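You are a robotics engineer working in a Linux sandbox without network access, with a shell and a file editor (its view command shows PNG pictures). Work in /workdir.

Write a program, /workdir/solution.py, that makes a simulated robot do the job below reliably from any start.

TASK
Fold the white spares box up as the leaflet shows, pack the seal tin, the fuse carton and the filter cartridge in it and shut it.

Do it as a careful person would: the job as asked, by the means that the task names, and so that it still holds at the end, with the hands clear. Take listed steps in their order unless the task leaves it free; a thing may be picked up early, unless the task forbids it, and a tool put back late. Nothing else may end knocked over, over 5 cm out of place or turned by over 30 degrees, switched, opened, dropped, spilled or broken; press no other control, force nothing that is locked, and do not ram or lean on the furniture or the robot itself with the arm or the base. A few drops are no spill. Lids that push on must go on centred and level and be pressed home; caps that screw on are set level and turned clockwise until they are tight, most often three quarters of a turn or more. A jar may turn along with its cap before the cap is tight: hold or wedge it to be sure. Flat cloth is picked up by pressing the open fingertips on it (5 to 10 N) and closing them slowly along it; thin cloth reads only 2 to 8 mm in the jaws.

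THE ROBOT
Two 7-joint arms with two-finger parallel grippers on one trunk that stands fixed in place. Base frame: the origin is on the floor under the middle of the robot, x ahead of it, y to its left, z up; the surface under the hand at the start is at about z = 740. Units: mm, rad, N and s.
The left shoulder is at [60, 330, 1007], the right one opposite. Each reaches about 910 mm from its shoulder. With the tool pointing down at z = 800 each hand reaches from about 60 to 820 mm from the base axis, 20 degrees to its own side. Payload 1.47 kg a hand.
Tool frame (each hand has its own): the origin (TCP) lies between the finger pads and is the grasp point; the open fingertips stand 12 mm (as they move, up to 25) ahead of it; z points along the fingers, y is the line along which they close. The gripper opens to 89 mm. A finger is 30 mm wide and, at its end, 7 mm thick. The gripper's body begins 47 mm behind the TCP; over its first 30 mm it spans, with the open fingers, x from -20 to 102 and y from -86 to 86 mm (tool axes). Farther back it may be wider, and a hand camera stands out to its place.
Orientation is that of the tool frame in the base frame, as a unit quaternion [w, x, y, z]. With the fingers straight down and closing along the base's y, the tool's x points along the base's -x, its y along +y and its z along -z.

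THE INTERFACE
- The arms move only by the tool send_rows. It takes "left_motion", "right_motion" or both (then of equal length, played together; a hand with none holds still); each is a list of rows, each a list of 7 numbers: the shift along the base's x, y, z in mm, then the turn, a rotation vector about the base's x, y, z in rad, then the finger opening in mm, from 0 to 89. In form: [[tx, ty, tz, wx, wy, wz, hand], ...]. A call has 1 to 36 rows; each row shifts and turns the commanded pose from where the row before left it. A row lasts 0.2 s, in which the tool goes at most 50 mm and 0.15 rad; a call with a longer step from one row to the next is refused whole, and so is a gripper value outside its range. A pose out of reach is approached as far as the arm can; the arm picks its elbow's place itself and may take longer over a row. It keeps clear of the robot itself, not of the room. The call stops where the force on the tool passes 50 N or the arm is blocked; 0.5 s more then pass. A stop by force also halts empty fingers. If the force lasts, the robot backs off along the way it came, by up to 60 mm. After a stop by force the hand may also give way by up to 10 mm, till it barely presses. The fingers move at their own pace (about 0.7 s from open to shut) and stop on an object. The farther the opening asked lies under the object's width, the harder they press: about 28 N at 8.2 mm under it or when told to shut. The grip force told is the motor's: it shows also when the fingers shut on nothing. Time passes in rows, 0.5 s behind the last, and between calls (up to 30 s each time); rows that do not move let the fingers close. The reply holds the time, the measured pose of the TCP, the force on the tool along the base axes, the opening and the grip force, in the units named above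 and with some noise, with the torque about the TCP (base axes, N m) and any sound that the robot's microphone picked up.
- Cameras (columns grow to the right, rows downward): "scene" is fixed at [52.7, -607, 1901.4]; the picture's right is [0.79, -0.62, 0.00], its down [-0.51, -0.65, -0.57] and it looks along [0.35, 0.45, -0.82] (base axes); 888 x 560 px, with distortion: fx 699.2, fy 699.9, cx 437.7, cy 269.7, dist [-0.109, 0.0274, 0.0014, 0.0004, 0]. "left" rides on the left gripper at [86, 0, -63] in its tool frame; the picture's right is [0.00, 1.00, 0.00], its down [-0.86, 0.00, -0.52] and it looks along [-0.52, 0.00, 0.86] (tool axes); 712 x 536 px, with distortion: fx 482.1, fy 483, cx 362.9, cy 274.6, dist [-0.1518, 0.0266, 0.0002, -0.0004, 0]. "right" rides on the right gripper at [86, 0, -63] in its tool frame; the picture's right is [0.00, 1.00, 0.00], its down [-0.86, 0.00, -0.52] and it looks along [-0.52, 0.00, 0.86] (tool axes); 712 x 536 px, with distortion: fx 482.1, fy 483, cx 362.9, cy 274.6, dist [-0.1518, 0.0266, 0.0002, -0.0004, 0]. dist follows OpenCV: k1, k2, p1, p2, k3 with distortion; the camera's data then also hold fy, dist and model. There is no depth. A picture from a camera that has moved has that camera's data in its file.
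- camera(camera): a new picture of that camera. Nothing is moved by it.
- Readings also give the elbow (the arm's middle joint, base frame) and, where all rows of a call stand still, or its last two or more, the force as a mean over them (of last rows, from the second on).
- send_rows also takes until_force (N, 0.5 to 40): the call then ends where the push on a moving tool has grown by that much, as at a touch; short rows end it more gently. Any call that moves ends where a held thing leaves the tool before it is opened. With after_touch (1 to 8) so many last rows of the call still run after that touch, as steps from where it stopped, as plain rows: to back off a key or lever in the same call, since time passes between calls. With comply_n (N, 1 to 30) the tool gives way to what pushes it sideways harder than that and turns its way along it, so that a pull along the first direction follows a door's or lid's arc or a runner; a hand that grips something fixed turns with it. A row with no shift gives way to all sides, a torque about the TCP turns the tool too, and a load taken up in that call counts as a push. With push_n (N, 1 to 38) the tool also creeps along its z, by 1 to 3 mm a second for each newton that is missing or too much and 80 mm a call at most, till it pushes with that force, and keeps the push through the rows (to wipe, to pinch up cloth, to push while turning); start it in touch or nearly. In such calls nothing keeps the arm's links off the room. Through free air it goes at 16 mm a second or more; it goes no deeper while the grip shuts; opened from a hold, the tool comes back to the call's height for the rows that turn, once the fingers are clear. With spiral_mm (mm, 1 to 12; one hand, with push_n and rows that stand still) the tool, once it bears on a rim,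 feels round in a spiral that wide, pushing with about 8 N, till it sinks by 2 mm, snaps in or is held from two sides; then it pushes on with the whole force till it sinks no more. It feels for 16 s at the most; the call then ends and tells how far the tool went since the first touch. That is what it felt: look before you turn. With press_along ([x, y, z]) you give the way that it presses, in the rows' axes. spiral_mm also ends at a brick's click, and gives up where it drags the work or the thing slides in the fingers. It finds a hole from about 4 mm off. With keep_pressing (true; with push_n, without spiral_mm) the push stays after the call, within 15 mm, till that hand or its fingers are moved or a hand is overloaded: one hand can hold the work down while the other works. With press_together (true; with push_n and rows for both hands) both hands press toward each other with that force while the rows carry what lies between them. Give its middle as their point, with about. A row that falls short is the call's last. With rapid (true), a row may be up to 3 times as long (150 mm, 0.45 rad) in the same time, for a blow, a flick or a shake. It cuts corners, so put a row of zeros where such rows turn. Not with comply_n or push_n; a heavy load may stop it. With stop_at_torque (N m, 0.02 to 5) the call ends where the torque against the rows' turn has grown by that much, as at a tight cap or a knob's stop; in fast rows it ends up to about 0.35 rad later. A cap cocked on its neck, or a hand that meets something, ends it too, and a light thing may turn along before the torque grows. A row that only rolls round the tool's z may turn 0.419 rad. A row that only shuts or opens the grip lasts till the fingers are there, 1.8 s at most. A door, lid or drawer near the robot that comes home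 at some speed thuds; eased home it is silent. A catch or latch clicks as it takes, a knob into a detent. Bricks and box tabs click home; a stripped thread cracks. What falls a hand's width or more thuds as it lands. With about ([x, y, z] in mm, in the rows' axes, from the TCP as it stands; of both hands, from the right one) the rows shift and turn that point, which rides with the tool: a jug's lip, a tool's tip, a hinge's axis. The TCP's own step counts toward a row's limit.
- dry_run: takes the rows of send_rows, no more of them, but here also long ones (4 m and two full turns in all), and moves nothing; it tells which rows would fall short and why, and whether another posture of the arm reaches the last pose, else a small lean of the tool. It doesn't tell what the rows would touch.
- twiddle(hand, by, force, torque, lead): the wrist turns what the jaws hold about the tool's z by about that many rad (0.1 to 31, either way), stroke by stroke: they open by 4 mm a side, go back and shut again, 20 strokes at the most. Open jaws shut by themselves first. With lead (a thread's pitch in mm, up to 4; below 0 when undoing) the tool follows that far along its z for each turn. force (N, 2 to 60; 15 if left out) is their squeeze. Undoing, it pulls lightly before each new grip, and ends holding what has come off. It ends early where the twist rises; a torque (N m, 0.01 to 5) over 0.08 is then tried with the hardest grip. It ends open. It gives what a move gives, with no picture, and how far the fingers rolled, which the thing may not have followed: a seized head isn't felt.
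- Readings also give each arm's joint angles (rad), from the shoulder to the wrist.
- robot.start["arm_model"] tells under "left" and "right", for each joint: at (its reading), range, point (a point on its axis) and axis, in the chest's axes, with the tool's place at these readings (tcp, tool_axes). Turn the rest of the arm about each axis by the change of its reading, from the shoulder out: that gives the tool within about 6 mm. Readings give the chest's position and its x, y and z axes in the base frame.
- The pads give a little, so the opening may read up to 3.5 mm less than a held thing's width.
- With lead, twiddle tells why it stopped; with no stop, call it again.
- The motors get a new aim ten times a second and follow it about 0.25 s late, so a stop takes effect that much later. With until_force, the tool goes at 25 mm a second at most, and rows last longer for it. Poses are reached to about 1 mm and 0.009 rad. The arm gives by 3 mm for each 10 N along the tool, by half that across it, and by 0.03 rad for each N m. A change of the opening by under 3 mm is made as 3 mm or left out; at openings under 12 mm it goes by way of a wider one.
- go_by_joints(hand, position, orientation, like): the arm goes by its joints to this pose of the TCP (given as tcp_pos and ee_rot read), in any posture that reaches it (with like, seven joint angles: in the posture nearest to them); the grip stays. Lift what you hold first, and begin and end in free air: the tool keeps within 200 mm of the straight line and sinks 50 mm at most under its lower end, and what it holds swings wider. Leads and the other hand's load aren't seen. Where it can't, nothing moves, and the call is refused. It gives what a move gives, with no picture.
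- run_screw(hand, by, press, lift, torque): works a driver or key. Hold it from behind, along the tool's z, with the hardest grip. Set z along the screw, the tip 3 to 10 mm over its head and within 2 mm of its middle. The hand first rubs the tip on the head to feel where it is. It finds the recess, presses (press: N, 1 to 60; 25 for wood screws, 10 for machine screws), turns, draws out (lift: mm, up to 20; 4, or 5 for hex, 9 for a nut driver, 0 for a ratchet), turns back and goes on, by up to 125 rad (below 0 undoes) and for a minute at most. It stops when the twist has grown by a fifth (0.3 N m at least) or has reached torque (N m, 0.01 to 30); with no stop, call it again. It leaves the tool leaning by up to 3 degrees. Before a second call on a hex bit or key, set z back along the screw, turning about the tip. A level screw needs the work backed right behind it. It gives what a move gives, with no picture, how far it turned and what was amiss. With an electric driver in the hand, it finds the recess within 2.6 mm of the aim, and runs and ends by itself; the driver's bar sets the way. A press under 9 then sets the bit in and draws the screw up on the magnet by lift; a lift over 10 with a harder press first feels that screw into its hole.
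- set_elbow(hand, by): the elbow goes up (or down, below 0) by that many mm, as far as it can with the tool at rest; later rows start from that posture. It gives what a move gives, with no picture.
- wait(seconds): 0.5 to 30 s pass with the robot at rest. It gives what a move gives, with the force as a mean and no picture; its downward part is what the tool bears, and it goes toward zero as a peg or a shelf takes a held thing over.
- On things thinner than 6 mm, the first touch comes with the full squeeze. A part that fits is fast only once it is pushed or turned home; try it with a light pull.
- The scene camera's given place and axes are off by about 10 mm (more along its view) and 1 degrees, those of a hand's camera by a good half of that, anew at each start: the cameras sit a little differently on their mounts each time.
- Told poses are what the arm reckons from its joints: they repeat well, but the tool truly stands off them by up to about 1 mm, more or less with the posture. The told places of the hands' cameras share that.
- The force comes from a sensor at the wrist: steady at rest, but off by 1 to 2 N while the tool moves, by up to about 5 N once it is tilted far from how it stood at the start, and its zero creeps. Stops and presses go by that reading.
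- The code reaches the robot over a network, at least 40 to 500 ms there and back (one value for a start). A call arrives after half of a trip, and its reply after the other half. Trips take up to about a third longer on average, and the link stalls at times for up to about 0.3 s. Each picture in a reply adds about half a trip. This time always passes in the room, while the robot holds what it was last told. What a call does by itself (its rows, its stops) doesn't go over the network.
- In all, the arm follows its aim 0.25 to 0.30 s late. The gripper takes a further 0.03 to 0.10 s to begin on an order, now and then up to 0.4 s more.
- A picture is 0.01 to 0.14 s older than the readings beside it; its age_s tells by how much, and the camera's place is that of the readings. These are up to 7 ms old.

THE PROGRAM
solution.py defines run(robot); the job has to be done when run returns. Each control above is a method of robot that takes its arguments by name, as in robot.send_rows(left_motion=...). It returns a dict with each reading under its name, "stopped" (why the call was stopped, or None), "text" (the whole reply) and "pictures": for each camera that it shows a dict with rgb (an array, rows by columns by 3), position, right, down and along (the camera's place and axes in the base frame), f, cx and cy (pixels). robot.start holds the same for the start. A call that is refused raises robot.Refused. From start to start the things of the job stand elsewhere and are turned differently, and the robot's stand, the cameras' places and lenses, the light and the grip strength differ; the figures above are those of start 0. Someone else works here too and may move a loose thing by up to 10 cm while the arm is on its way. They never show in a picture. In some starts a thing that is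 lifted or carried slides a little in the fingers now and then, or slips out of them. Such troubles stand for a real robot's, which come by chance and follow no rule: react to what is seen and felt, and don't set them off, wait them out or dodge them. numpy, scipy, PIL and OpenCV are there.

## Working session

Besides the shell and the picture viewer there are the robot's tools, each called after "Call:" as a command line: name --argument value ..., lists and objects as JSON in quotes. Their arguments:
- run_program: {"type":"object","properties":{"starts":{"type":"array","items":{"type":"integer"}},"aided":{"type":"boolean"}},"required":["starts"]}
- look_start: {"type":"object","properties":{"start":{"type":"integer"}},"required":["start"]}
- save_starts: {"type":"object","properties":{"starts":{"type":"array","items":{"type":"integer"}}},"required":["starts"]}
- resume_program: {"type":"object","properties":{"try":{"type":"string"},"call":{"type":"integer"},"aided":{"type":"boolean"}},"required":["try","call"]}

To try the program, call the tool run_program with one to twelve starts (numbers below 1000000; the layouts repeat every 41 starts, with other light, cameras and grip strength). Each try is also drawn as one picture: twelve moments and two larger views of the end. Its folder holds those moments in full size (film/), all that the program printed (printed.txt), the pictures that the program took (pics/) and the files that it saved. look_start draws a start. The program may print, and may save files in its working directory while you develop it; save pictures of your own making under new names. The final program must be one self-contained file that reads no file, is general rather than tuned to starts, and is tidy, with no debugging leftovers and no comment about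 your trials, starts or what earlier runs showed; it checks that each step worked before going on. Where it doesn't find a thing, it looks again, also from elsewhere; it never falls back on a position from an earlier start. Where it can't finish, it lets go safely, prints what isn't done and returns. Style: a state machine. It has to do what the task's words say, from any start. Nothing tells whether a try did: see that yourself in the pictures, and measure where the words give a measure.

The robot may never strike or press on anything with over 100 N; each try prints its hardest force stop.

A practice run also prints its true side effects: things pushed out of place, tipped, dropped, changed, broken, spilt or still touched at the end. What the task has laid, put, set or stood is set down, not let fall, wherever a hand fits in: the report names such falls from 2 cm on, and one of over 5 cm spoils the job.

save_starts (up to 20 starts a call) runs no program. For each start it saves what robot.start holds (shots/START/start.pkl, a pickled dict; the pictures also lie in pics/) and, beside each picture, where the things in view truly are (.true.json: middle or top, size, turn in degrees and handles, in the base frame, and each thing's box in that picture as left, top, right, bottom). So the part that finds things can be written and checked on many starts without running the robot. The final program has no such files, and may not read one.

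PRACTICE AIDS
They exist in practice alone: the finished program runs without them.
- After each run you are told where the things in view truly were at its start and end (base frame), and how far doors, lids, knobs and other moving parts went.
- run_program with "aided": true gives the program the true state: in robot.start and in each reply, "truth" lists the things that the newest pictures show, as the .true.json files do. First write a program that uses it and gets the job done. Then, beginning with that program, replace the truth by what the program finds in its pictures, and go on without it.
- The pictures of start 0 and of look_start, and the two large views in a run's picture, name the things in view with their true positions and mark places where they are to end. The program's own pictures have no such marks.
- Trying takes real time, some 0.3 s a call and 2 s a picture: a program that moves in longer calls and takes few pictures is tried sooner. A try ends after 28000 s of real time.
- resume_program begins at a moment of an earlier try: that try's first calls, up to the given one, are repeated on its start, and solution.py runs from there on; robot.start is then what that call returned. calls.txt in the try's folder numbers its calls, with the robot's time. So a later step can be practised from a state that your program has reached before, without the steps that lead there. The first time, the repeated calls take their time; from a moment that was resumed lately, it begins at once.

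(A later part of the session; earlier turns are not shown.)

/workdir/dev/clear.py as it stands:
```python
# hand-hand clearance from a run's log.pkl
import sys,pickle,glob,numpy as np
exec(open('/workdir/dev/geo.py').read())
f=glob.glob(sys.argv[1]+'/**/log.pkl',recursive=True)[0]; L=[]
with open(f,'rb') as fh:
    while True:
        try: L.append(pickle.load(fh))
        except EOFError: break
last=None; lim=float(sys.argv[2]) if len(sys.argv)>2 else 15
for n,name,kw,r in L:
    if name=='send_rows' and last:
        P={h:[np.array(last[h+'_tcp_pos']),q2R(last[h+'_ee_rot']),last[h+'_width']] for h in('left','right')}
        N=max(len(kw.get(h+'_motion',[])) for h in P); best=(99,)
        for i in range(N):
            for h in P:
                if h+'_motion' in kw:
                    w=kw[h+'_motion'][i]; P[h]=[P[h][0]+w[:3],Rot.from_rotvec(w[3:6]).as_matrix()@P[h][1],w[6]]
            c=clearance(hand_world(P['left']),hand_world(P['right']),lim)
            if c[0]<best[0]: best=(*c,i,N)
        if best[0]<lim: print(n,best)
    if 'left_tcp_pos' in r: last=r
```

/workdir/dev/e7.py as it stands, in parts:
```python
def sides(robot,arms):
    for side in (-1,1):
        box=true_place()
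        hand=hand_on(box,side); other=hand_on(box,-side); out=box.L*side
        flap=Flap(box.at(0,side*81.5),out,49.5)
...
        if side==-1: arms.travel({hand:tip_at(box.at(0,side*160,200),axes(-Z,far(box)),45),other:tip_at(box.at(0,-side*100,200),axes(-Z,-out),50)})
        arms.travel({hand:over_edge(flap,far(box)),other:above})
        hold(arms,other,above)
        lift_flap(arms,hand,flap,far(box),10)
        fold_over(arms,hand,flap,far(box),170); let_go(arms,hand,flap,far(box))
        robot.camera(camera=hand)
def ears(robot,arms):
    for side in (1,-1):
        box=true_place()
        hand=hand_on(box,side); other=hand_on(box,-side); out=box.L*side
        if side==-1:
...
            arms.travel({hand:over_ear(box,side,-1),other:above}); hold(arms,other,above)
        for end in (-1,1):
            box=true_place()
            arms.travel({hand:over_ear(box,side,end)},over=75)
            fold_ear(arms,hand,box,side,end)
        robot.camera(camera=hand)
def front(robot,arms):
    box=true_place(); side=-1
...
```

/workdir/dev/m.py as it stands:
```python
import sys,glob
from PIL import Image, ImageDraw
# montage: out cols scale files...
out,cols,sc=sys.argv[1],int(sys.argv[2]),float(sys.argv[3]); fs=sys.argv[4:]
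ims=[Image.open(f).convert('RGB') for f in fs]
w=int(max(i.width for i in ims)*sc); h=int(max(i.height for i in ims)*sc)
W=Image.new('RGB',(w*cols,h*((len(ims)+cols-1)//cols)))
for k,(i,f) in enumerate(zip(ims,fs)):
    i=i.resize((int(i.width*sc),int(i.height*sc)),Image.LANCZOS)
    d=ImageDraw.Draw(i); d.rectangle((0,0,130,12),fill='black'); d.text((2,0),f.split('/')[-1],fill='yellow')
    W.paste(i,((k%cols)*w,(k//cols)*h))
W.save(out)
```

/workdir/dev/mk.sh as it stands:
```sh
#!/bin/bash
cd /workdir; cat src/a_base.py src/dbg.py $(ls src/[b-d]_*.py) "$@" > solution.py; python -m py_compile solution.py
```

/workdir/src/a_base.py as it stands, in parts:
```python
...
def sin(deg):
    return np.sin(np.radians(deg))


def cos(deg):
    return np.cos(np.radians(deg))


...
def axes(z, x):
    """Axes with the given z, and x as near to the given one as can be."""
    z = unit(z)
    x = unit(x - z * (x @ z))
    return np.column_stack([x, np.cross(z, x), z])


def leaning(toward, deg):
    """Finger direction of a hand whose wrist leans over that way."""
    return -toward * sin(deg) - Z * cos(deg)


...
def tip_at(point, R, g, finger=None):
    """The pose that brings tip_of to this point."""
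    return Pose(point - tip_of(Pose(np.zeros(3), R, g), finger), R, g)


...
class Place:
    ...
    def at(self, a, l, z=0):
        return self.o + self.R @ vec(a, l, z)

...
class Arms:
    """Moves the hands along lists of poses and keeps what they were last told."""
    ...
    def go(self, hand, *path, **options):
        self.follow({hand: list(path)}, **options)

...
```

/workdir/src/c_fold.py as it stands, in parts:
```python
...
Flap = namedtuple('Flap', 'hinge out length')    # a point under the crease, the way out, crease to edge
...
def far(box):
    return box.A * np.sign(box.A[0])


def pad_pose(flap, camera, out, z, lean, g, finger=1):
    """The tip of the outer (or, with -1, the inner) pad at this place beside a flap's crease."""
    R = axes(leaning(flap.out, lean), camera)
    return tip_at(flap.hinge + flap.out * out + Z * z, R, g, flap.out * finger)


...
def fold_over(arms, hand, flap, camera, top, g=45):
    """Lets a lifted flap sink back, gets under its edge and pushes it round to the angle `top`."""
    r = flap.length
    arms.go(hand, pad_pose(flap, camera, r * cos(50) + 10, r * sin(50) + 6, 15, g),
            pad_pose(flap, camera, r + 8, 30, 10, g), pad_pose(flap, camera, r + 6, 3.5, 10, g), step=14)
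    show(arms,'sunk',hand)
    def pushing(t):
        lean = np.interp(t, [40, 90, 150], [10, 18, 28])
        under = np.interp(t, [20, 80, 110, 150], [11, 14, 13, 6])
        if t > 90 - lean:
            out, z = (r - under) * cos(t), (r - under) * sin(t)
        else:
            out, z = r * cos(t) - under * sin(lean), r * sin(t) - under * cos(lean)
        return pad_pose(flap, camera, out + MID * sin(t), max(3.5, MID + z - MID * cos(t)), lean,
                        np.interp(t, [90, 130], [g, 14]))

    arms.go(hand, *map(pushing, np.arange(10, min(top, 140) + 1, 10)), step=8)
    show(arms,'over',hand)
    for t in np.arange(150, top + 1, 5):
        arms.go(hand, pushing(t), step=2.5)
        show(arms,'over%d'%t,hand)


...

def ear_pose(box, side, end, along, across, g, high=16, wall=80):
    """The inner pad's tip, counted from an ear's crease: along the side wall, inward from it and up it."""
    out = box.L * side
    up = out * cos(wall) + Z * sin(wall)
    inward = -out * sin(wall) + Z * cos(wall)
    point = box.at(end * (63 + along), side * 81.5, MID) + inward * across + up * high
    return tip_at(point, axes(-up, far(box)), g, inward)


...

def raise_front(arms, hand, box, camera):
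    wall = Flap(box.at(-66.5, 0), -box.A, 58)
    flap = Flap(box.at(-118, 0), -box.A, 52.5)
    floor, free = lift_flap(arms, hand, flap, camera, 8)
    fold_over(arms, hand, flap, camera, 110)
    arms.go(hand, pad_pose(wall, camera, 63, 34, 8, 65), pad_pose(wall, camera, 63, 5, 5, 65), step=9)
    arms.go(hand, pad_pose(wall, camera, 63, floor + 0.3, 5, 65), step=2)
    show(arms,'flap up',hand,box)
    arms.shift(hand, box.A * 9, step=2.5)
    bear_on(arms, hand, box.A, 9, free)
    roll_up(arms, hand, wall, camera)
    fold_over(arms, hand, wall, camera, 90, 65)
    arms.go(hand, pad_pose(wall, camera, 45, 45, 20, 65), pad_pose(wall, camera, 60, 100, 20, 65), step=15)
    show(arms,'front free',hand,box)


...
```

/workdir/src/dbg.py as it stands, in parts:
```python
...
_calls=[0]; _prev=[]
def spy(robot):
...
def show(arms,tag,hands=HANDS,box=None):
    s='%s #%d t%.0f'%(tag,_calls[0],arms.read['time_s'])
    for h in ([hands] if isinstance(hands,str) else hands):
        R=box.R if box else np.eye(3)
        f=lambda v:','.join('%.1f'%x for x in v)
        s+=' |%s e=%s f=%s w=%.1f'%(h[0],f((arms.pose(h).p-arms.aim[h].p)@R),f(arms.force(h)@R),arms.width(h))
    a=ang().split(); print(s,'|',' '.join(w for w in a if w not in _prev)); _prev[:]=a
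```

```bash
cd /workdir; head -32 runs/021_start0/printed.txt; python dev/clear.py runs/021_start0 10;  python dev/m.py tmp/m.png 2 0.8 $(ls runs/021_start0/pics/*.png | grep -v 000_ | head -4)
```

```text
hold #6 t17 |l e=0.0,0.0,0.0 f=-0.8,-0.1,23.1 w=51.1 | @449,150,6
edge r43.2 z0.6 #9 t22 |r e=0.6,-6.1,-0.5 f=-1.3,-9.8,2.4 w=45.6 | 
lifted #10 t25 |r e=1.5,-6.7,0.9 f=-1.9,-11.3,5.7 w=46.0 | RS=42 @449,151,6
sunk #11 t27 |r e=-0.1,0.4,0.4 f=0.1,-0.4,0.2 w=44.1 | RS=16
over #12 t32 |r e=0.8,-2.0,0.7 f=0.1,-4.7,1.5 w=14.0 | RS=135
over150 #13 t34 |r e=1.1,-4.5,2.7 f=-2.2,-9.3,5.6 w=14.4 | RBE=-12 RFE=-12 RS=141
over155 #14 t35 |r e=1.4,-4.6,4.0 f=-3.1,-11.1,8.4 w=14.4 | RBE=-22 RFE=-22 RS=145
over160 #15 t36 |r e=1.2,-5.1,5.7 f=-4.0,-12.5,10.8 w=14.4 | RBE=-31 RFE=-31 RS=148
over165 #16 t38 |r e=1.3,-4.2,5.6 f=-2.0,-9.5,10.2 w=14.0 | RBE=-55 RFE=-55 RS=154 @449,152,6
over170 #17 t39 |r e=1.4,-3.6,6.1 f=-4.1,-11.0,12.2 w=14.0 | RBE=-74 RFE=-74 RS=160
free #18 t41 |r e=-0.6,-0.1,-0.0 f=0.1,-0.1,0.1 w=44.9 | RBE=-35 RFE=-35 RS=90
hold #24 t53 |r e=0.0,0.0,0.0 f=-2.1,-1.1,24.9 w=51.5 | @450,153,6
edge r43.2 z0.7 #27 t59 |l e=-0.5,6.1,-0.2 f=-1.1,10.7,1.1 w=47.2 | 
lifted #28 t62 |l e=-0.6,6.6,2.3 f=-2.3,11.1,6.0 w=47.2 | LS=43 @450,152,6
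sunk #29 t64 |l e=0.0,0.4,0.3 f=0.3,-0.3,0.2 w=45.2 | LS=17
over #30 t69 |l e=0.1,2.0,1.5 f=-0.9,3.7,3.3 w=14.0 | LBE=-2 LFE=-2 LS=136
over150 #31 t71 |l e=-0.4,4.2,2.7 f=-3.5,7.2,8.4 w=14.4 | LBE=-15 LFE=-15 LS=143
over155 #32 t72 |l e=-0.2,4.6,4.1 f=-5.2,8.4,11.6 w=14.4 | LBE=-25 LFE=-25 LS=146
over160 #33 t73 |l e=-0.1,4.9,5.1 f=-4.9,9.0,13.5 w=14.0 | LBE=-38 LFE=-38 LS=150
over165 #34 t75 |l e=0.1,3.3,3.7 f=-4.4,6.5,9.8 w=14.0 | LBE=-70 LFE=-70 LS=159
over170 #35 t76 |l e=0.0,4.7,5.5 f=-5.4,9.1,13.4 w=14.4 | LBE=-75 LFE=-75 LS=160
free #36 t78 |l e=-0.6,1.0,-0.1 f=0.4,-0.7,0.0 w=44.9 | LBE=-37 LFE=-37 LS=91
ear #39 t88 |l e=-8.8,0.5,-0.3 f=-18.9,5.2,9.5 w=29.6 | BW=3 FW=-11 IW=1 LFE=22 LS=118 WT=6 @476,148,-2 TILT3
   STOP 40 stopped in row 7 (right hand): the held thing left the tool; the commanded pose is now the
earfree #41 t91 |l e=0.1,0.0,-0.2 f=0.2,-0.4,0.1 w=43.7 | LFE=5 LS=89 RS=89 @471,146,-1
ear #43 t100 |l e=11.8,6.5,6.8 f=18.7,9.2,1.7 w=30.0 | BW=-4 FW=1 LBE=24 LFE=4 LS=102 lid=3 @444,147,4 TILT1
earfree #44 t103 |l e=-0.6,-0.6,0.4 f=0.1,-0.6,-0.1 w=44.9 | LBE=5 LFE=3 LS=91 @449,146,3
   STOP 46 stopped in row 3 (right hand): the held thing left the tool; the commanded pose is now the
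hold #50 t113 |l e=0.0,0.0,0.0 f=0.3,-2.1,22.1 w=51.5 | @449,145,3
ear #52 t121 |r e=-9.6,1.2,-0.4 f=-18.1,-7.8,8.0 w=29.2 | BW=3 FW=-11 IW=2 LBE=6 LS=76 RFE=23 RS=119 WT=7 @474,153,10 TILT3
earfree #53 t124 |r e=0.1,0.8,-0.5 f=0.2,0.1,0.0 w=44.1 | IW=1 LBE=4 LS=72 RFE=4 RS=89 @469,155,8
ear #55 t132 |r e=14.3,-11.2,6.2 f=18.3,-9.0,2.6 w=29.6 | BW=-4 lid=3 RBE=22 RS=104 @444,152,3 TILT1
```

View /workdir/tmp/m.png

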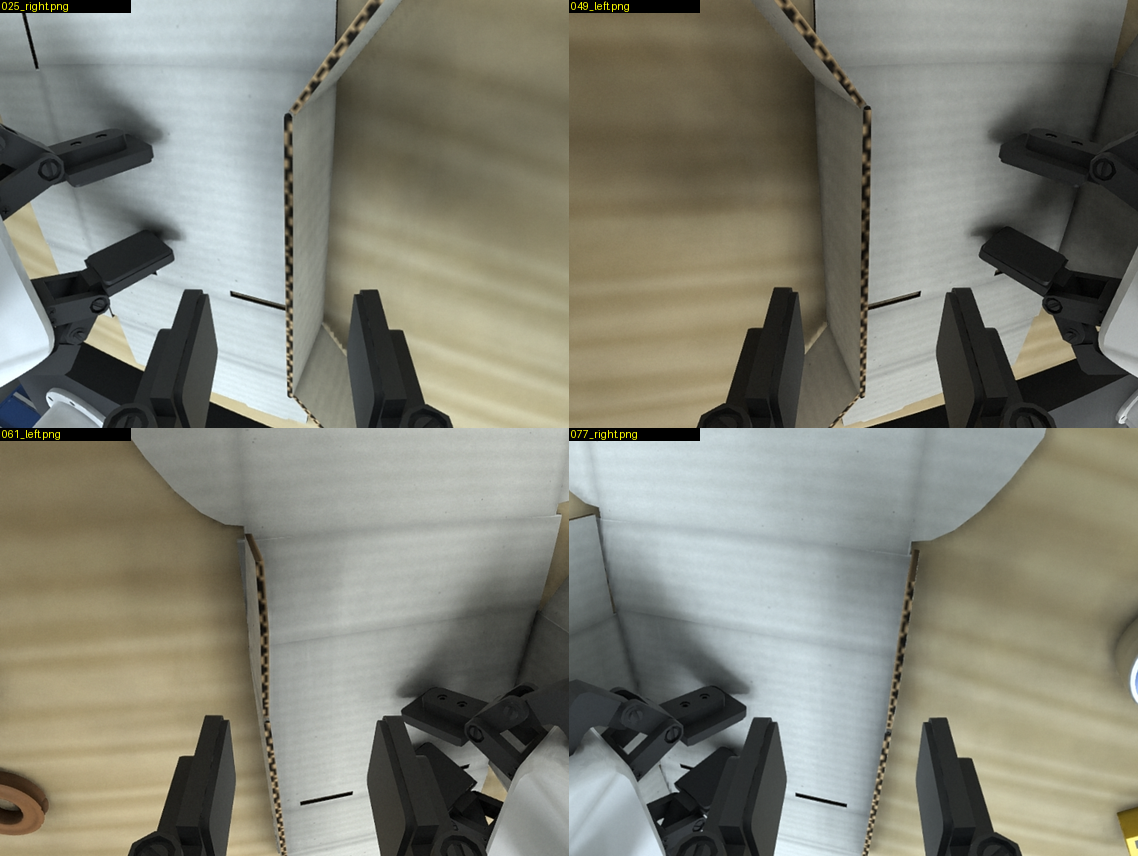

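```bash
cd /workdir; python - <<'E'
s=open('src/c_fold.py').read()
s=s.replace("""    show(arms,'over',hand)
    for t in np.arange(150, top + 1, 5):
        arms.go(hand, pushing(t), step=2.5)
        show(arms,'over%d'%t,hand)
""","""    if top > 140:
        arms.go(hand, pushing(top), step=2)
    show(arms,'over',hand)
""")
a=s.index("def ear_pose"); b=s.index("def raise_front")
s=s[:a]+'''def ear_pose(box, side, end, along, inward, back=0):
    """The inner pad's tip beside an ear's crease, with the outer finger just outside the side wall."""
    out = box.L * side
    g = max(12, (inward + 7) / cos(22))
    point = box.at(end * (63 + along), side * (81.5 - inward), max(8, 3.5 + g * sin(22)))
    R = axes(leaning(out, 22), far(box))
    return tip_at(point - R[:, 2] * back, R, g, -out)


def over_ear(box, side, end):
    return ear_pose(box, side, end, 56, -36, 65)


def fold_ear(arms, hand, box, side, end):
    """Sweeps an ear round with the inner finger, while the outer one backs the side wall."""
    arms.go(hand, ear_pose(box, side, end, 56, -36, 2), step=15)
    path = [(56, -10), (54, 6), (47, 20), (37, 30), (22, 37), (0, 37), (-22, 31), (-38, 23)]
    arms.go(hand, *(ear_pose(box, side, end, *p) for p in path[:3]), step=9)
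    show(arms,'ear0',hand,box)
    arms.go(hand, *(ear_pose(box, side, end, *p) for p in path[3:]), step=9)
    show(arms,'ear',hand,box)
    path = [(-38, 34), (-20, 40), (-20, 40, 55)]
    arms.go(hand, *(ear_pose(box, side, end, *p) for p in path), step=14)
    show(arms,'earfree',hand,box)


def straighten(arms, hand, box, side):
    wall = Flap(box.at(0, side * 81.5), box.L * side, 49.5)
    path = [(30, 60), (24, 35), (0, 35), (20, 38), (24, 70)]
    arms.go(hand, *(pad_pose(wall, far(box), *p, 20, 30) for p in path), step=15)
    show(arms,'straight',hand,box)


'''+s[b:]
open('src/c_fold.py','w').write(s)
s=open('dev/e7.py').read()
s=s.replace("far(box),170)","far(box),156)")
s=s.replace("""            fold_ear(arms,hand,box,side,end)
""","""            fold_ear(arms,hand,box,side,end)
        straighten(arms,hand,box,side)
""")
open('dev/e7.py','w').write(s)
E
cat > dev/r.py <<'E'

def run(robot):
    robot=spy(robot); arms=Arms(robot)
    sides(robot,arms); ears(robot,arms); print('MARK',_calls[0])
E
dev/mk.sh dev/e7.py dev/r.py
```

```text
(no output)
```

Call:
run_program --starts '[0]' --aided true

```text
start 0: the program ran to its end; ended at 137 s after 58 calls; force stops 0; side effects: spares box is still touched; picture: runs/022_start0/film.png
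truly, at the start (base frame, mm): white spares box middle [449.0, 150.0, 741.0], turned -84.0 degrees; seal tin middle [550.0, -46.0, 750.0], turned 47.0 degrees; white spares box inside top [450.0, 151.0, 743.0], turned -84.0 degrees; fuse carton middle [438.0, -118.0, 750.0], turned -50.0 degrees; filter cartridge middle [510.0, -211.0, 750.0], turned -146.0 degrees; white spares box front wall middle [357.0, 141.0, 741.0], turned to -0.0 degrees (shut 90.0, open 0.0); white spares box left side middle [438.0, 257.0, 741.0], turned to -0.0 degrees (shut 90.0, open 0.0); white spares box back wall middle [540.0, 160.0, 741.0], turned to -0.0 degrees (shut 90.0, open 0.0); white spares box wall top middle [328.0, 138.0, 741.0], turned to -0.0 degrees (shut 90.0, open 0.0); white spares box right side middle [460.0, 44.0, 741.0], turned to -0.0 degrees (shut 90.0, open 0.0); white spares box left front ear middle [346.0, 247.0, 741.0], turned to -0.0 degrees (shut 90.0, open 0.0); white spares box inner wall middle [300.0, 135.0, 741.0], turned to -0.0 degrees (shut 90.0, open 0.0); white spares box right front ear middle [368.0, 35.0, 741.0], turned to -0.0 degrees (shut 90.0, open 0.0); white spares box left back ear middle [529.0, 266.0, 741.0], turned to 0.0 degrees (shut 90.0, open 0.0); white spares box right back ear middle [551.0, 53.0, 741.0], turned to 0.0 degrees (shut 90.0, open 0.0); white spares box lid middle [627.0, 169.0, 741.0], turned to -0.0 degrees (shut 90.0, open 0.0)
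truly, at the end (base frame, mm): white spares box middle [450.0, 150.0, 741.0], turned -84.0 degrees; seal tin middle [550.0, -46.0, 750.0], turned 47.0 degrees; white spares box inside top [452.0, 150.0, 743.0], turned -84.0 degrees; fuse carton middle [438.0, -118.0, 750.0], turned -50.0 degrees; filter cartridge middle [510.0, -211.0, 750.0], turned -146.0 degrees; white spares box left side middle [441.0, 236.0, 767.0], turned to 79.1 degrees (shut 90.0, open 0.0); white spares box right side middle [459.0, 64.0, 767.0], turned to 77.9 degrees (shut 90.0, open 0.0); white spares box left back ear middle [512.0, 216.0, 772.0], turned to 79.5 degrees (shut 90.0, open 0.0); white spares box left front ear middle [378.0, 201.0, 772.0], turned to 83.2 degrees (shut 90.0, open 0.0); white spares box back wall middle [542.0, 160.0, 741.0], turned to 0.1 degrees (shut 90.0, open 0.0); white spares box front wall middle [359.0, 141.0, 742.0], turned to 0.2 degrees (shut 90.0, open 0.0); white spares box right front ear middle [388.0, 85.0, 772.0], turned to 79.2 degrees (shut 90.0, open 0.0); white spares box right back ear middle [523.0, 98.0, 772.0], turned to 81.9 degrees (shut 90.0, open 0.0); white spares box wall top middle [330.0, 138.0, 742.0], turned to -0.0 degrees (shut 90.0, open 0.0); white spares box inner wall middle [302.0, 135.0, 742.0], turned to -0.0 degrees (shut 90.0, open 0.0); white spares box lid middle [629.0, 169.0, 742.0], turned to -0.1 degrees (shut 90.0, open 0.0)
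truly, parts that move: white spares box front wall turns from 90 (shut) to 0 (open) degrees: -0 at the start, -0 to 0.2 on the way, 0.2 at the end; white spares box left side turns from 90 (shut) to 0 (open) degrees: -0 at the start, -0 to 146.7 on the way, 79.1 at the end; white spares box back wall turns from 90 (shut) to 0 (open) degrees: -0 at the start, -0 to 0.2 on the way, 0.1 at the end; white spares box wall top turns from 90 (shut) to 0 (open) degrees: -0 at the start, -0 to -0 on the way, -0 at the end; white spares box right side turns from 90 (shut) to 0 (open) degrees: -0 at the start, -0 to 144.5 on the way, 77.9 at the end; white spares box left front ear turns from 90 (shut) to 0 (open) degrees: -0 at the start, -26.5 to 155.9 on the way, 83.2 at the end; white spares box inner wall turns from 90 (shut) to 0 (open) degrees: -0 at the start, -0 to -0 on the way, -0 at the end; white spares box right front ear turns from 90 (shut) to 0 (open) degrees: -0 at the start, -20.9 to 155 on the way, 79.2 at the end
hold #6 t17 |l e=0.0,0.0,0.0 f=-0.8,-0.1,23.1 w=51.1 | @449,150,6
edge r43.2 z0.6 #9 t22 |r e=0.6,-6.1,-0.5 f=-1.3,-9.6,2.5 w=45.6 | 
lifted #10 t25 |r e=1.4,-6.9,0.3 f=-1.8,-11.7,5.1 w=46.0 | RS=42 @449,151,6
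sunk #11 t27 |r e=-0.0,1.1,0.3 f=-0.1,-0.3,0.1 w=44.1 | RS=16
over #13 t34 |r e=1.1,-4.5,5.2 f=-3.8,-11.1,8.9 w=14.4 | RBE=-21 RFE=-21 RS=144
free #14 t36 |r e=-0.5,0.0,0.3 f=0.1,0.2,0.0 w=44.9 | RBE=-8 RFE=-8 RS=77
hold #19 t46 |r e=0.0,0.0,0.0 f=0.3,0.8,22.2 w=51.5 | @450,153,6
edge r45.4 z0.8 #23 t53 |l e=-0.4,4.9,-0.1 f=-0.9,8.5,1.3 w=46.4 | @450,152,6
lifted #24 t56 |l e=-0.3,4.7,1.7 f=-3.3,9.1,5.6 w=46.8 | LS=46
sunk #25 t58 |l e=0.0,0.1,0.3 f=0.3,-0.6,0.0 w=44.9 | LS=18
over #27 t65 |l e=-0.4,5.1,4.7 f=-5.7,10.5,11.8 w=14.8 | LBE=-26 LFE=-26 LS=147
free #28 t67 |l e=-0.6,0.8,0.2 f=0.5,-0.4,0.0 w=44.9 | LBE=-11 LFE=-11 LS=79
ear0 #32 t76 |l e=-0.5,0.9,0.1 f=0.2,0.5,-0.1 w=29.2 | LFE=42 LS=80
ear #33 t80 |l e=-0.7,0.6,-0.1 f=0.2,-0.7,0.6 w=32.0 | LFE=156 LS=70
earfree #34 t82 |l e=-0.9,1.5,-0.2 f=0.1,-0.7,-0.2 w=50.7 | LFE=84 LS=68
ear0 #37 t88 |l e=0.5,-1.2,0.2 f=1.7,0.1,-0.2 w=28.9 | LBE=45 LFE=83 LS=78
ear #38 t92 |l e=-0.4,-1.4,-0.3 f=0.7,-0.7,0.5 w=32.8 | LBE=154 LS=71
earfree #39 t94 |l e=0.2,-1.2,0.2 f=0.4,-0.4,0.2 w=51.1 | LBE=80 LS=66 @451,153,6
straight #40 t97 |l e=0.4,-1.2,0.5 f=0.4,-0.4,0.1 w=30.0 | LS=79
hold #46 t108 |l e=0.0,0.0,0.0 f=-1.1,-0.7,26.5 w=51.9 | @449,151,6
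ear0 #49 t114 |r e=-0.3,0.6,0.8 f=-0.8,-0.2,-0.2 w=28.9 | RFE=44 @450,151,6
ear #50 t117 |r e=0.5,0.6,0.8 f=-0.4,-0.1,0.5 w=32.0 | RFE=155 RS=70
earfree #51 t120 |r e=0.2,0.8,0.5 f=0.0,0.1,0.0 w=50.3 | RFE=80 RS=65 @449,151,6
ear0 #54 t126 |r e=-0.6,0.5,-0.2 f=0.6,-0.5,-0.4 w=28.5 | RBE=46 RFE=79 RS=76
ear #55 t130 |r e=-0.1,1.1,-0.6 f=-0.5,0.5,0.2 w=32.8 | RBE=153 RS=69
earfree #56 t132 |r e=0.5,0.3,-1.0 f=0.2,-0.3,-0.2 w=50.3 | RBE=83 RS=65 @450,150,6
straight #57 t136 |r e=0.4,0.5,-0.3 f=0.1,-0.2,0.0 w=30.4 | RBE=82 RS=78
MARK 58
```

```bash
cd /workdir && ls && cat src/a_base.py
```

```text
__pycache__
dev
pics
runs
shots
solution.py
src
start0
tmp
"""Folds the white spares box, packs the three spares into it and shuts it."""
import re
from collections import namedtuple

import cv2
import numpy as np
from scipy.optimize import least_squares
from scipy.spatial.transform import Rotation

# ---------------------------------------------------------------- geometry

X, Y, Z = np.eye(3)
TABLE = 740.0
HANDS = ('left', 'right')
OUTWARD = {'left': 1, 'right': -1}
SIDEWAYS_STIFFNESS = 1.6                # N/mm, of a fingertip in contact

Pose = namedtuple('Pose', 'p R g')      # TCP, tool axes, finger opening


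class Trouble(Exception):
    """A step did not work."""


def vec(*v):
    return np.array(v, float)


def unit(v):
    v = np.asarray(v, float)
    return v / np.linalg.norm(v)


def sin(deg):
    return np.sin(np.radians(deg))


def cos(deg):
    return np.cos(np.radians(deg))


def wrap(deg):
    return (deg + 180) % 360 - 180


def turn(axis, deg):
    return Rotation.from_rotvec(unit(axis) * np.radians(deg)).as_matrix()


def axes(z, x):
    """Axes with the given z, and x as near to the given one as can be."""
    z = unit(z)
    x = unit(x - z * (x @ z))
    return np.column_stack([x, np.cross(z, x), z])


def leaning(toward, deg):
    """Finger direction of a hand whose wrist leans over that way."""
    return -toward * sin(deg) - Z * cos(deg)


def tip_ahead(g):
    """How far the fingertips stand ahead of the TCP at this opening."""
    return float(np.interp(g, [0, 10, 30, 50, 70, 89], [24.6, 25, 24.9, 22.8, 19, 12.1]))


def tip_of(pose, finger=None):
    """Point between the fingertips, or the pad's tip of the finger on the side `finger`."""
    across = 0 if finger is None else np.sign(pose.R[:, 1] @ finger) * pose.g / 2
    return pose.p + pose.R @ vec(0, across, tip_ahead(pose.g))


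def tip_at(point, R, g, finger=None):
    """The pose that brings tip_of to this point."""
    return Pose(point - tip_of(Pose(np.zeros(3), R, g), finger), R, g)


def moved(pose, by, g=None):
    return Pose(pose.p + by, pose.R, pose.g if g is None else g)


class Place:
    """Where the box lies: the middle of its base, A toward the lid, L to the left of that."""

    def __init__(self, x, y, deg, z=TABLE):
        self.o, self.deg = vec(x, y, z), deg
        self.R = turn(Z, deg)
        self.A, self.L = self.R[:, 0], self.R[:, 1]

    def at(self, a, l, z=0):
        return self.o + self.R @ vec(a, l, z)

    def local(self, p):
        return (p - self.o) @ self.R


# ---------------------------------------------------------------- arms

class Arms:
    """Moves the hands along lists of poses and keeps what they were last told."""

    def __init__(self, robot):
        self.robot = robot
        self.read = dict(robot.start)
        self.aim = {}
        for hand in HANDS:
            self.aim[hand] = self.pose(hand)._replace(g=min(89.0, self.width(hand)))

    def pose(self, hand):
        w, x, y, z = self.read[hand + '_ee_rot']
        return Pose(vec(*self.read[hand + '_tcp_pos']), Rotation.from_quat([x, y, z, w]).as_matrix(),
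                    self.width(hand))

    def width(self, hand):
        return self.read[hand + '_width']

    def force(self, hand):
        return vec(*self.read[hand + '_wrist_force'])

    def sync(self, hand):
        self.aim[hand] = self.pose(hand)._replace(g=self.aim[hand].g)

    def note(self, reply):
        self.read.update(reply)
        return reply

    def wait(self, seconds=0.5):
        self.note(self.robot.wait(seconds=seconds))

    def _stations(self, paths, step, swing):
        """The poses after each row, with equally many for both hands."""
        legs = max(len(path) for path in paths.values())
        paths = {h: [self.aim[h], *path] + [path[-1]] * (legs - len(path)) for h, path in paths.items()}
        out = {h: [] for h in paths}
        for i in range(legs):
            spin = {h: Rotation.from_matrix(p[i + 1].R @ p[i].R.T).as_rotvec() for h, p in paths.items()}
            rows = max(max(np.linalg.norm(p[i + 1].p - p[i].p) / step, np.linalg.norm(spin[h]) / swing)
                       for h, p in paths.items())
            rows = max(1, int(np.ceil(rows - 1e-6)))
            for h, p in paths.items():
                a, b = p[i], p[i + 1]
                for t in np.arange(1, rows + 1) / rows:
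                    R = Rotation.from_rotvec(spin[h] * t).as_matrix() @ a.R
                    out[h].append(Pose(a.p + (b.p - a.p) * t, R, a.g + (b.g - a.g) * t))
        return out

    @staticmethod
    def _rows(start, stations):
        return [[float(v) for v in (*(b.p - a.p), *Rotation.from_matrix(b.R @ a.R.T).as_rotvec(), b.g)]
                for a, b in zip([start, *stations], stations)]

    def send(self, paths, step=40, swing=0.14, rest=0, **options):
        """Plays the paths ({hand: poses}); gives the reason of a stop and what was left undone."""
        todo = self._stations(paths, step, swing)
        todo = {h: s + s[-1:] * rest for h, s in todo.items()}
        while any(todo.values()):
            rows = {h + '_motion': self._rows(self.aim[h], s[:36]) for h, s in todo.items()}
            why = self.note(self.robot.send_rows(**rows, **options))['stopped']
            if why:
                row = re.search(r'row (\d+)', why)
                done = int(row.group(1)) - 1 if row else 0
                for h, s in todo.items():
                    self.aim[h] = s[min(done, len(s) - 1)]
                    if "on the row's line" in why:
                        way = s[-1].p - s[0].p
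                        way = way / max(np.linalg.norm(way), 1e-6)
                        self.aim[h] = moved(self.aim[h], way * ((self.pose(h).p - self.aim[h].p) @ way))
                    else:
                        self.sync(h)
                return why, {h: s[done:] for h, s in todo.items()}
            for h, s in todo.items():
                self.aim[h] = s[:36][-1]
            todo = {h: s[36:] for h, s in todo.items()}
        return None, todo

    def follow(self, paths, **options):
        """Plays the paths to their end; a flap that slips off the fingers is no reason to stop."""
        for _ in range(6):
            why, paths = self.send(paths, **options)
            if why is None:
                return
            if 'left the tool' not in why:
                break
        raise Trouble('the arm was stopped ' + why)

    def go(self, hand, *path, **options):
        self.follow({hand: list(path)}, **options)

    def shift(self, hand, by, g=None, **options):
        self.go(hand, moved(self.aim[hand], by, g), **options)

    def touch(self, hand, way, reach, force=2.0, step=0.8):
        """Creeps along `way` until something is felt; tells whether it was."""
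        why, _ = self.send({hand: [moved(self.aim[hand], way * reach)]}, step=step, until_force=force)
        return why is not None

    def press(self, hand, force):
        """Presses straight down, and keeps on pressing until this hand is moved."""
        free, ease = self.force(hand), np.zeros(3)
        for rows in (4, 3, 2):
            self.note(self.robot.send_rows(
                **{hand + '_motion': [[*(ease / rows).tolist(), 0, 0, 0, float(self.aim[hand].g)]] * rows},
                push_n=force, keep_pressing=True, press_along=[0.0, 0.0, -1.0]))
            sideways = (self.force(hand) - free) * vec(1, 1, 0)
            if np.linalg.norm(sideways) < 2:
                break
            ease = sideways / SIDEWAYS_STIFFNESS
        self.sync(hand)

    @staticmethod
    def heading(hand, R):
        """Which way the camera side points, counted without a jump over the wrist's whole range."""
        upright = Rotation.align_vectors([-Z], [R[:, 2]])[0].apply(R[:, 0])
        shift = 25 * OUTWARD[hand]
        return wrap(np.degrees(np.arctan2(upright[1], upright[0])) + shift) - shift

    def route(self, hand, goal, over):
        """Up to the height `over`, across, and down to the goal."""
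        start = self.aim[hand]
        a, b = (moved(p, Z * max(0, TABLE + over - tip_of(p)[2])) for p in (start, goal))
        first, last = self.heading(hand, a.R), self.heading(hand, b.R)
        path = [a]
        for t in (0.25, 0.5, 0.75):
            z = unit(a.R[:, 2] * (1 - t) + b.R[:, 2] * t)
            level = axes(-Z, turn(Z, first + (last - first) * t) @ X)
            R = Rotation.align_vectors([z], [-Z])[0].as_matrix() @ level
            path.append(Pose(a.p + (b.p - a.p) * t, R, a.g + (b.g - a.g) * t))
        return path + [b, goal]

    def travel(self, goals, over=90):
        """Takes the hands ({hand: pose}) through free air."""
        self.follow({h: self.route(h, goal, over) for h, goal in goals.items()}, step=48, swing=0.145)
        for hand in goals:
            self.sync(hand)
```

```bash
cd /workdir && cat src/c_fold.py && cat src/dbg.py && cat dev/e7.py && cat dev/r.py dev/mk.sh
```

```text
# ---------------------------------------------------------------- folding

Flap = namedtuple('Flap', 'hinge out length')    # a point under the crease, the way out, crease to edge
MID = 1.5                                        # height of the creases over the table


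def hand_on(box, side):
    return 'left' if side * box.L[1] > 0 else 'right'


def far(box):
    return box.A * np.sign(box.A[0])


def pad_pose(flap, camera, out, z, lean, g, finger=1):
    """The tip of the outer (or, with -1, the inner) pad at this place beside a flap's crease."""
    R = axes(leaning(flap.out, lean), camera)
    return tip_at(flap.hinge + flap.out * out + Z * z, R, g, flap.out * finger)


def over_edge(flap, camera):
    return pad_pose(flap, camera, flap.length + 5, 25, 5, 45)


def over_hold(point, toward, lean, camera, g):
    return tip_at(point + Z * 25, axes(leaning(toward, lean), camera), g)


def hold(arms, hand, above, force=26):
    arms.go(hand, moved(above, -Z * 13), step=12)
    arms.press(hand, force)
    show(arms,'hold',hand)


def bear_on(arms, hand, way, push, free):
    """Moves on along `way` until the finger pushes with about that force."""
    for _ in range(4):
        felt = (free - arms.force(hand)) @ way
        if abs(felt - push) < 1.2:
            return
        arms.shift(hand, way * np.clip((push - felt) / SIDEWAYS_STIFFNESS, -4, 5), step=2)


def roll_up(arms, hand, flap, camera, top=50):
    """Takes the pad, and by friction the edge that it bears on, up round the flap's crease."""
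    start = tip_of(arms.aim[hand], flap.out) - flap.hinge
    radius, floor, g = start @ flap.out, start[2], arms.aim[hand].g
    show(arms,'edge r%.1f z%.1f'%(radius,floor),hand)
    arms.go(hand, *(pad_pose(flap, camera, radius * cos(t), floor + radius * sin(t), 5 + t / 4, g)
                    for t in np.arange(5, top + 1, 5)), step=6)
    show(arms,'lifted',hand)
    return floor


def lift_flap(arms, hand, flap, camera, push):
    """Lays a pad against the edge of a flap that lies flat, and rolls it up."""
    arms.go(hand, pad_pose(flap, camera, flap.length + 5, 4, 5, 45), step=12)
    free = arms.force(hand)
    arms.touch(hand, -Z, 7)
    arms.shift(hand, -flap.out * (5 + push / SIDEWAYS_STIFFNESS), step=2.5)
    bear_on(arms, hand, -flap.out, push, free)
    return roll_up(arms, hand, flap, camera), free


def fold_over(arms, hand, flap, camera, top, g=45):
    """Lets a lifted flap sink back, gets under its edge and pushes it round to the angle `top`."""
    r = flap.length
    arms.go(hand, pad_pose(flap, camera, r * cos(50) + 10, r * sin(50) + 6, 15, g),
            pad_pose(flap, camera, r + 8, 30, 10, g), pad_pose(flap, camera, r + 6, 3.5, 10, g), step=14)
    show(arms,'sunk',hand)
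    def pushing(t):
        lean = np.interp(t, [40, 90, 150], [10, 18, 28])
        under = np.interp(t, [20, 80, 110, 150], [11, 14, 13, 6])
        if t > 90 - lean:
            out, z = (r - under) * cos(t), (r - under) * sin(t)
        else:
            out, z = r * cos(t) - under * sin(lean), r * sin(t) - under * cos(lean)
        return pad_pose(flap, camera, out + MID * sin(t), max(3.5, MID + z - MID * cos(t)), lean,
                        np.interp(t, [90, 130], [g, 14]))

    arms.go(hand, *map(pushing, np.arange(10, min(top, 140) + 1, 10)), step=8)
    if top > 140:
        arms.go(hand, pushing(top), step=2)
    show(arms,'over',hand)


def let_go(arms, hand, flap, camera):
    arms.go(hand, pad_pose(flap, camera, -22, flap.length - 14, 25, 20), pad_pose(flap, camera, 2, flap.length - 5, 20, 45),
            pad_pose(flap, camera, 22, flap.length + 8, 20, 45), step=12)
    show(arms,'free',hand)


def ear_pose(box, side, end, along, inward, back=0):
    """The inner pad's tip beside an ear's crease, with the outer finger just outside the side wall."""
    out = box.L * side
    g = max(12, (inward + 7) / cos(22))
    point = box.at(end * (63 + along), side * (81.5 - inward), max(8, 3.5 + g * sin(22)))
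    R = axes(leaning(out, 22), far(box))
    return tip_at(point - R[:, 2] * back, R, g, -out)


def over_ear(box, side, end):
    return ear_pose(box, side, end, 56, -36, 65)


def fold_ear(arms, hand, box, side, end):
    """Sweeps an ear round with the inner finger, while the outer one backs the side wall."""
    arms.go(hand, ear_pose(box, side, end, 56, -36, 2), step=15)
    path = [(56, -10), (54, 6), (47, 20), (37, 30), (22, 37), (0, 37), (-22, 31), (-38, 23)]
    arms.go(hand, *(ear_pose(box, side, end, *p) for p in path[:3]), step=9)
    show(arms,'ear0',hand,box)
    arms.go(hand, *(ear_pose(box, side, end, *p) for p in path[3:]), step=9)
    show(arms,'ear',hand,box)
    path = [(-38, 34), (-20, 40), (-20, 40, 55)]
    arms.go(hand, *(ear_pose(box, side, end, *p) for p in path), step=14)
    show(arms,'earfree',hand,box)


def straighten(arms, hand, box, side):
    wall = Flap(box.at(0, side * 81.5), box.L * side, 49.5)
    path = [(30, 60), (24, 35), (0, 35), (20, 38), (24, 70)]
    arms.go(hand, *(pad_pose(wall, far(box), *p, 20, 30) for p in path), step=15)
    show(arms,'straight',hand,box)


def raise_front(arms, hand, box, camera):
    wall = Flap(box.at(-66.5, 0), -box.A, 58)
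    flap = Flap(box.at(-118, 0), -box.A, 52.5)
    floor, free = lift_flap(arms, hand, flap, camera, 8)
    fold_over(arms, hand, flap, camera, 110)
    arms.go(hand, pad_pose(wall, camera, 63, 34, 8, 65), pad_pose(wall, camera, 63, 5, 5, 65), step=9)
    arms.go(hand, pad_pose(wall, camera, 63, floor + 0.3, 5, 65), step=2)
    show(arms,'flap up',hand,box)
    arms.shift(hand, box.A * 9, step=2.5)
    bear_on(arms, hand, box.A, 9, free)
    roll_up(arms, hand, wall, camera)
    fold_over(arms, hand, wall, camera, 90, 65)
    arms.go(hand, pad_pose(wall, camera, 45, 45, 20, 65), pad_pose(wall, camera, 60, 100, 20, 65), step=15)
    show(arms,'front free',hand,box)


def roll_front(arms, hand, box, camera):
    wall = Flap(box.at(-66.5, 0), -box.A, 58)

    def inner(out, z, lean, g):
        return pad_pose(wall, camera, out, z, lean, g, -1)

    arms.go(hand, inner(66, 112, 22, 45), inner(66, 66, 22, 45), step=25)
    for w in ([(48, 66), (24, 68)], [(2, 67), (-14, 63)], [(-26, 58), (-32, 53)]):
        arms.go(hand, *(inner(*p, 22, 45) for p in w), step=6)
        show(arms,'push%s'%(w[-1],),hand,box)
    arms.robot.camera(camera=hand)
    arms.go(hand, inner(-33, 44, 18, 38), inner(-31, 35, 10, 34), step=4)
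    show(arms,'roll120',hand,box)
    arms.robot.camera(camera=hand)
    arms.go(hand, inner(-27, 27, 3, 29), inner(-21, 22, 0, 23), step=3)
    show(arms,'roll150',hand,box)
    arms.go(hand, inner(-13, 20, 0, 14), inner(-5.5, 20, 0, 0), step=3, rest=3)
    show(arms,'squeezed',hand,box)
    arms.robot.camera(camera=hand)
    arms.go(hand, inner(-25, 20, 0, 45), inner(-25, 70, 0, 45), step=10)
    show(arms,'open',hand,box)
    arms.robot.camera(camera=hand)

# ---- development aids
_calls=[0]; _prev=[]
def spy(robot):
    class S:
        start=robot.start; Refused=robot.Refused
        def __getattr__(s,n):
            f=getattr(robot,n)
            def g(**kw):
                r=f(**kw); _calls[0]+=1
                import pickle
                with open('log.pkl','ab') as fh: pickle.dump((_calls[0],n,kw,{k:v for k,v in r.items() if k not in('pictures','text')}),fh)
                if 'truth' in r: S.truth=r['truth']
                for l in r.get('text','').split('\n'):
                    if re.search('sound|heard|click|thud|crack',l): print('   SOUND',_calls[0],l[:100])
                if r.get('stopped') and 'as much as was asked' not in r['stopped']: print('   STOP',_calls[0],r['stopped'][:90])
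                return r
            return g
    S.truth=robot.start.get('truth',[]); global SPY; SPY=S
    return S()
def truth(): return {t['name']:t for t in SPY.truth}
def true_place():
    t=truth()['white spares box']; return Place(t['centre'][0],t['centre'][1],wrap(t['yaw']+90))
def ang():
    T=truth()
    s=' '.join('%s=%.0f'%(''.join(w[0] for w in n.split()[3:]).upper() if len(n.split())>4 else n.split()[3],t['now']) for n,t in sorted(T.items()) if 'now' in t and abs(t['now'])>=1)
    b=T.get('white spares box')
    return s+(' @%.0f,%.0f,%.0f'%(*b['centre'][:2],wrap(b['yaw']+90))+(' TILT%s'%b['tilt'] if b['tilt'] else '') if b else '')
def show(arms,tag,hands=HANDS,box=None):
    s='%s #%d t%.0f'%(tag,_calls[0],arms.read['time_s'])
    for h in ([hands] if isinstance(hands,str) else hands):
        R=box.R if box else np.eye(3)
        f=lambda v:','.join('%.1f'%x for x in v)
        s+=' |%s e=%s f=%s w=%.1f'%(h[0],f((arms.pose(h).p-arms.aim[h].p)@R),f(arms.force(h)@R),arms.width(h))
    a=ang().split(); print(s,'|',' '.join(w for w in a if w not in _prev)); _prev[:]=a

def sides(robot,arms):
    for side in (-1,1):
        box=true_place()
        hand=hand_on(box,side); other=hand_on(box,-side); out=box.L*side
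        flap=Flap(box.at(0,side*81.5),out,49.5)
        above=over_hold(box.at(0,-side*12,0),-out,25,-out,50)
        if side==-1: arms.travel({hand:tip_at(box.at(0,side*160,200),axes(-Z,far(box)),45),other:tip_at(box.at(0,-side*100,200),axes(-Z,-out),50)})
        arms.travel({hand:over_edge(flap,far(box)),other:above})
        hold(arms,other,above)
        lift_flap(arms,hand,flap,far(box),10)
        fold_over(arms,hand,flap,far(box),156); let_go(arms,hand,flap,far(box))
        robot.camera(camera=hand)
def ears(robot,arms):
    for side in (1,-1):
        box=true_place()
        hand=hand_on(box,side); other=hand_on(box,-side); out=box.L*side
        if side==-1:
            above=over_hold(box.at(0,-side*12,0),-out,25,-out,50)
            arms.travel({hand:over_ear(box,side,-1),other:above}); hold(arms,other,above)
        for end in (-1,1):
            box=true_place()
            arms.travel({hand:over_ear(box,side,end)},over=75)
            fold_ear(arms,hand,box,side,end)
        straighten(arms,hand,box,side)
        robot.camera(camera=hand)
def front(robot,arms):
    box=true_place(); side=-1
    hand=hand_on(box,side); other=hand_on(box,-side); out=box.L*side
    flap=Flap(box.at(-118,0),-box.A,53.5)
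    above=over_hold(box.at(32,0,0),box.A,30,-out,0)
    arms.travel({hand:tip_at(box.at(-150,side*130,130),axes(-Z,out),45)})
    arms.travel({hand:over_edge(flap,out),other:above}); hold(arms,other,above,28)
    robot.camera(camera=hand)
    raise_front(arms,hand,box,out)
    roll_front(arms,hand,box,out)

def run(robot):
    robot=spy(robot); arms=Arms(robot)
    sides(robot,arms); ears(robot,arms); print('MARK',_calls[0])
#!/bin/bash
cd /workdir; cat src/a_base.py src/dbg.py $(ls src/[b-d]_*.py) "$@" > solution.py; python -m py_compile solution.py
```

```bash
cd /workdir && cat > dev/r.py <<'E'

def run(robot):
    robot=spy(robot); arms=Arms(robot)
    front(robot,arms)
E
dev/mk.sh dev/e7.py dev/r.py; ls runs | tail -5
```

```text
018_start0
019_start0
020_start0
021_start0
022_start0
```

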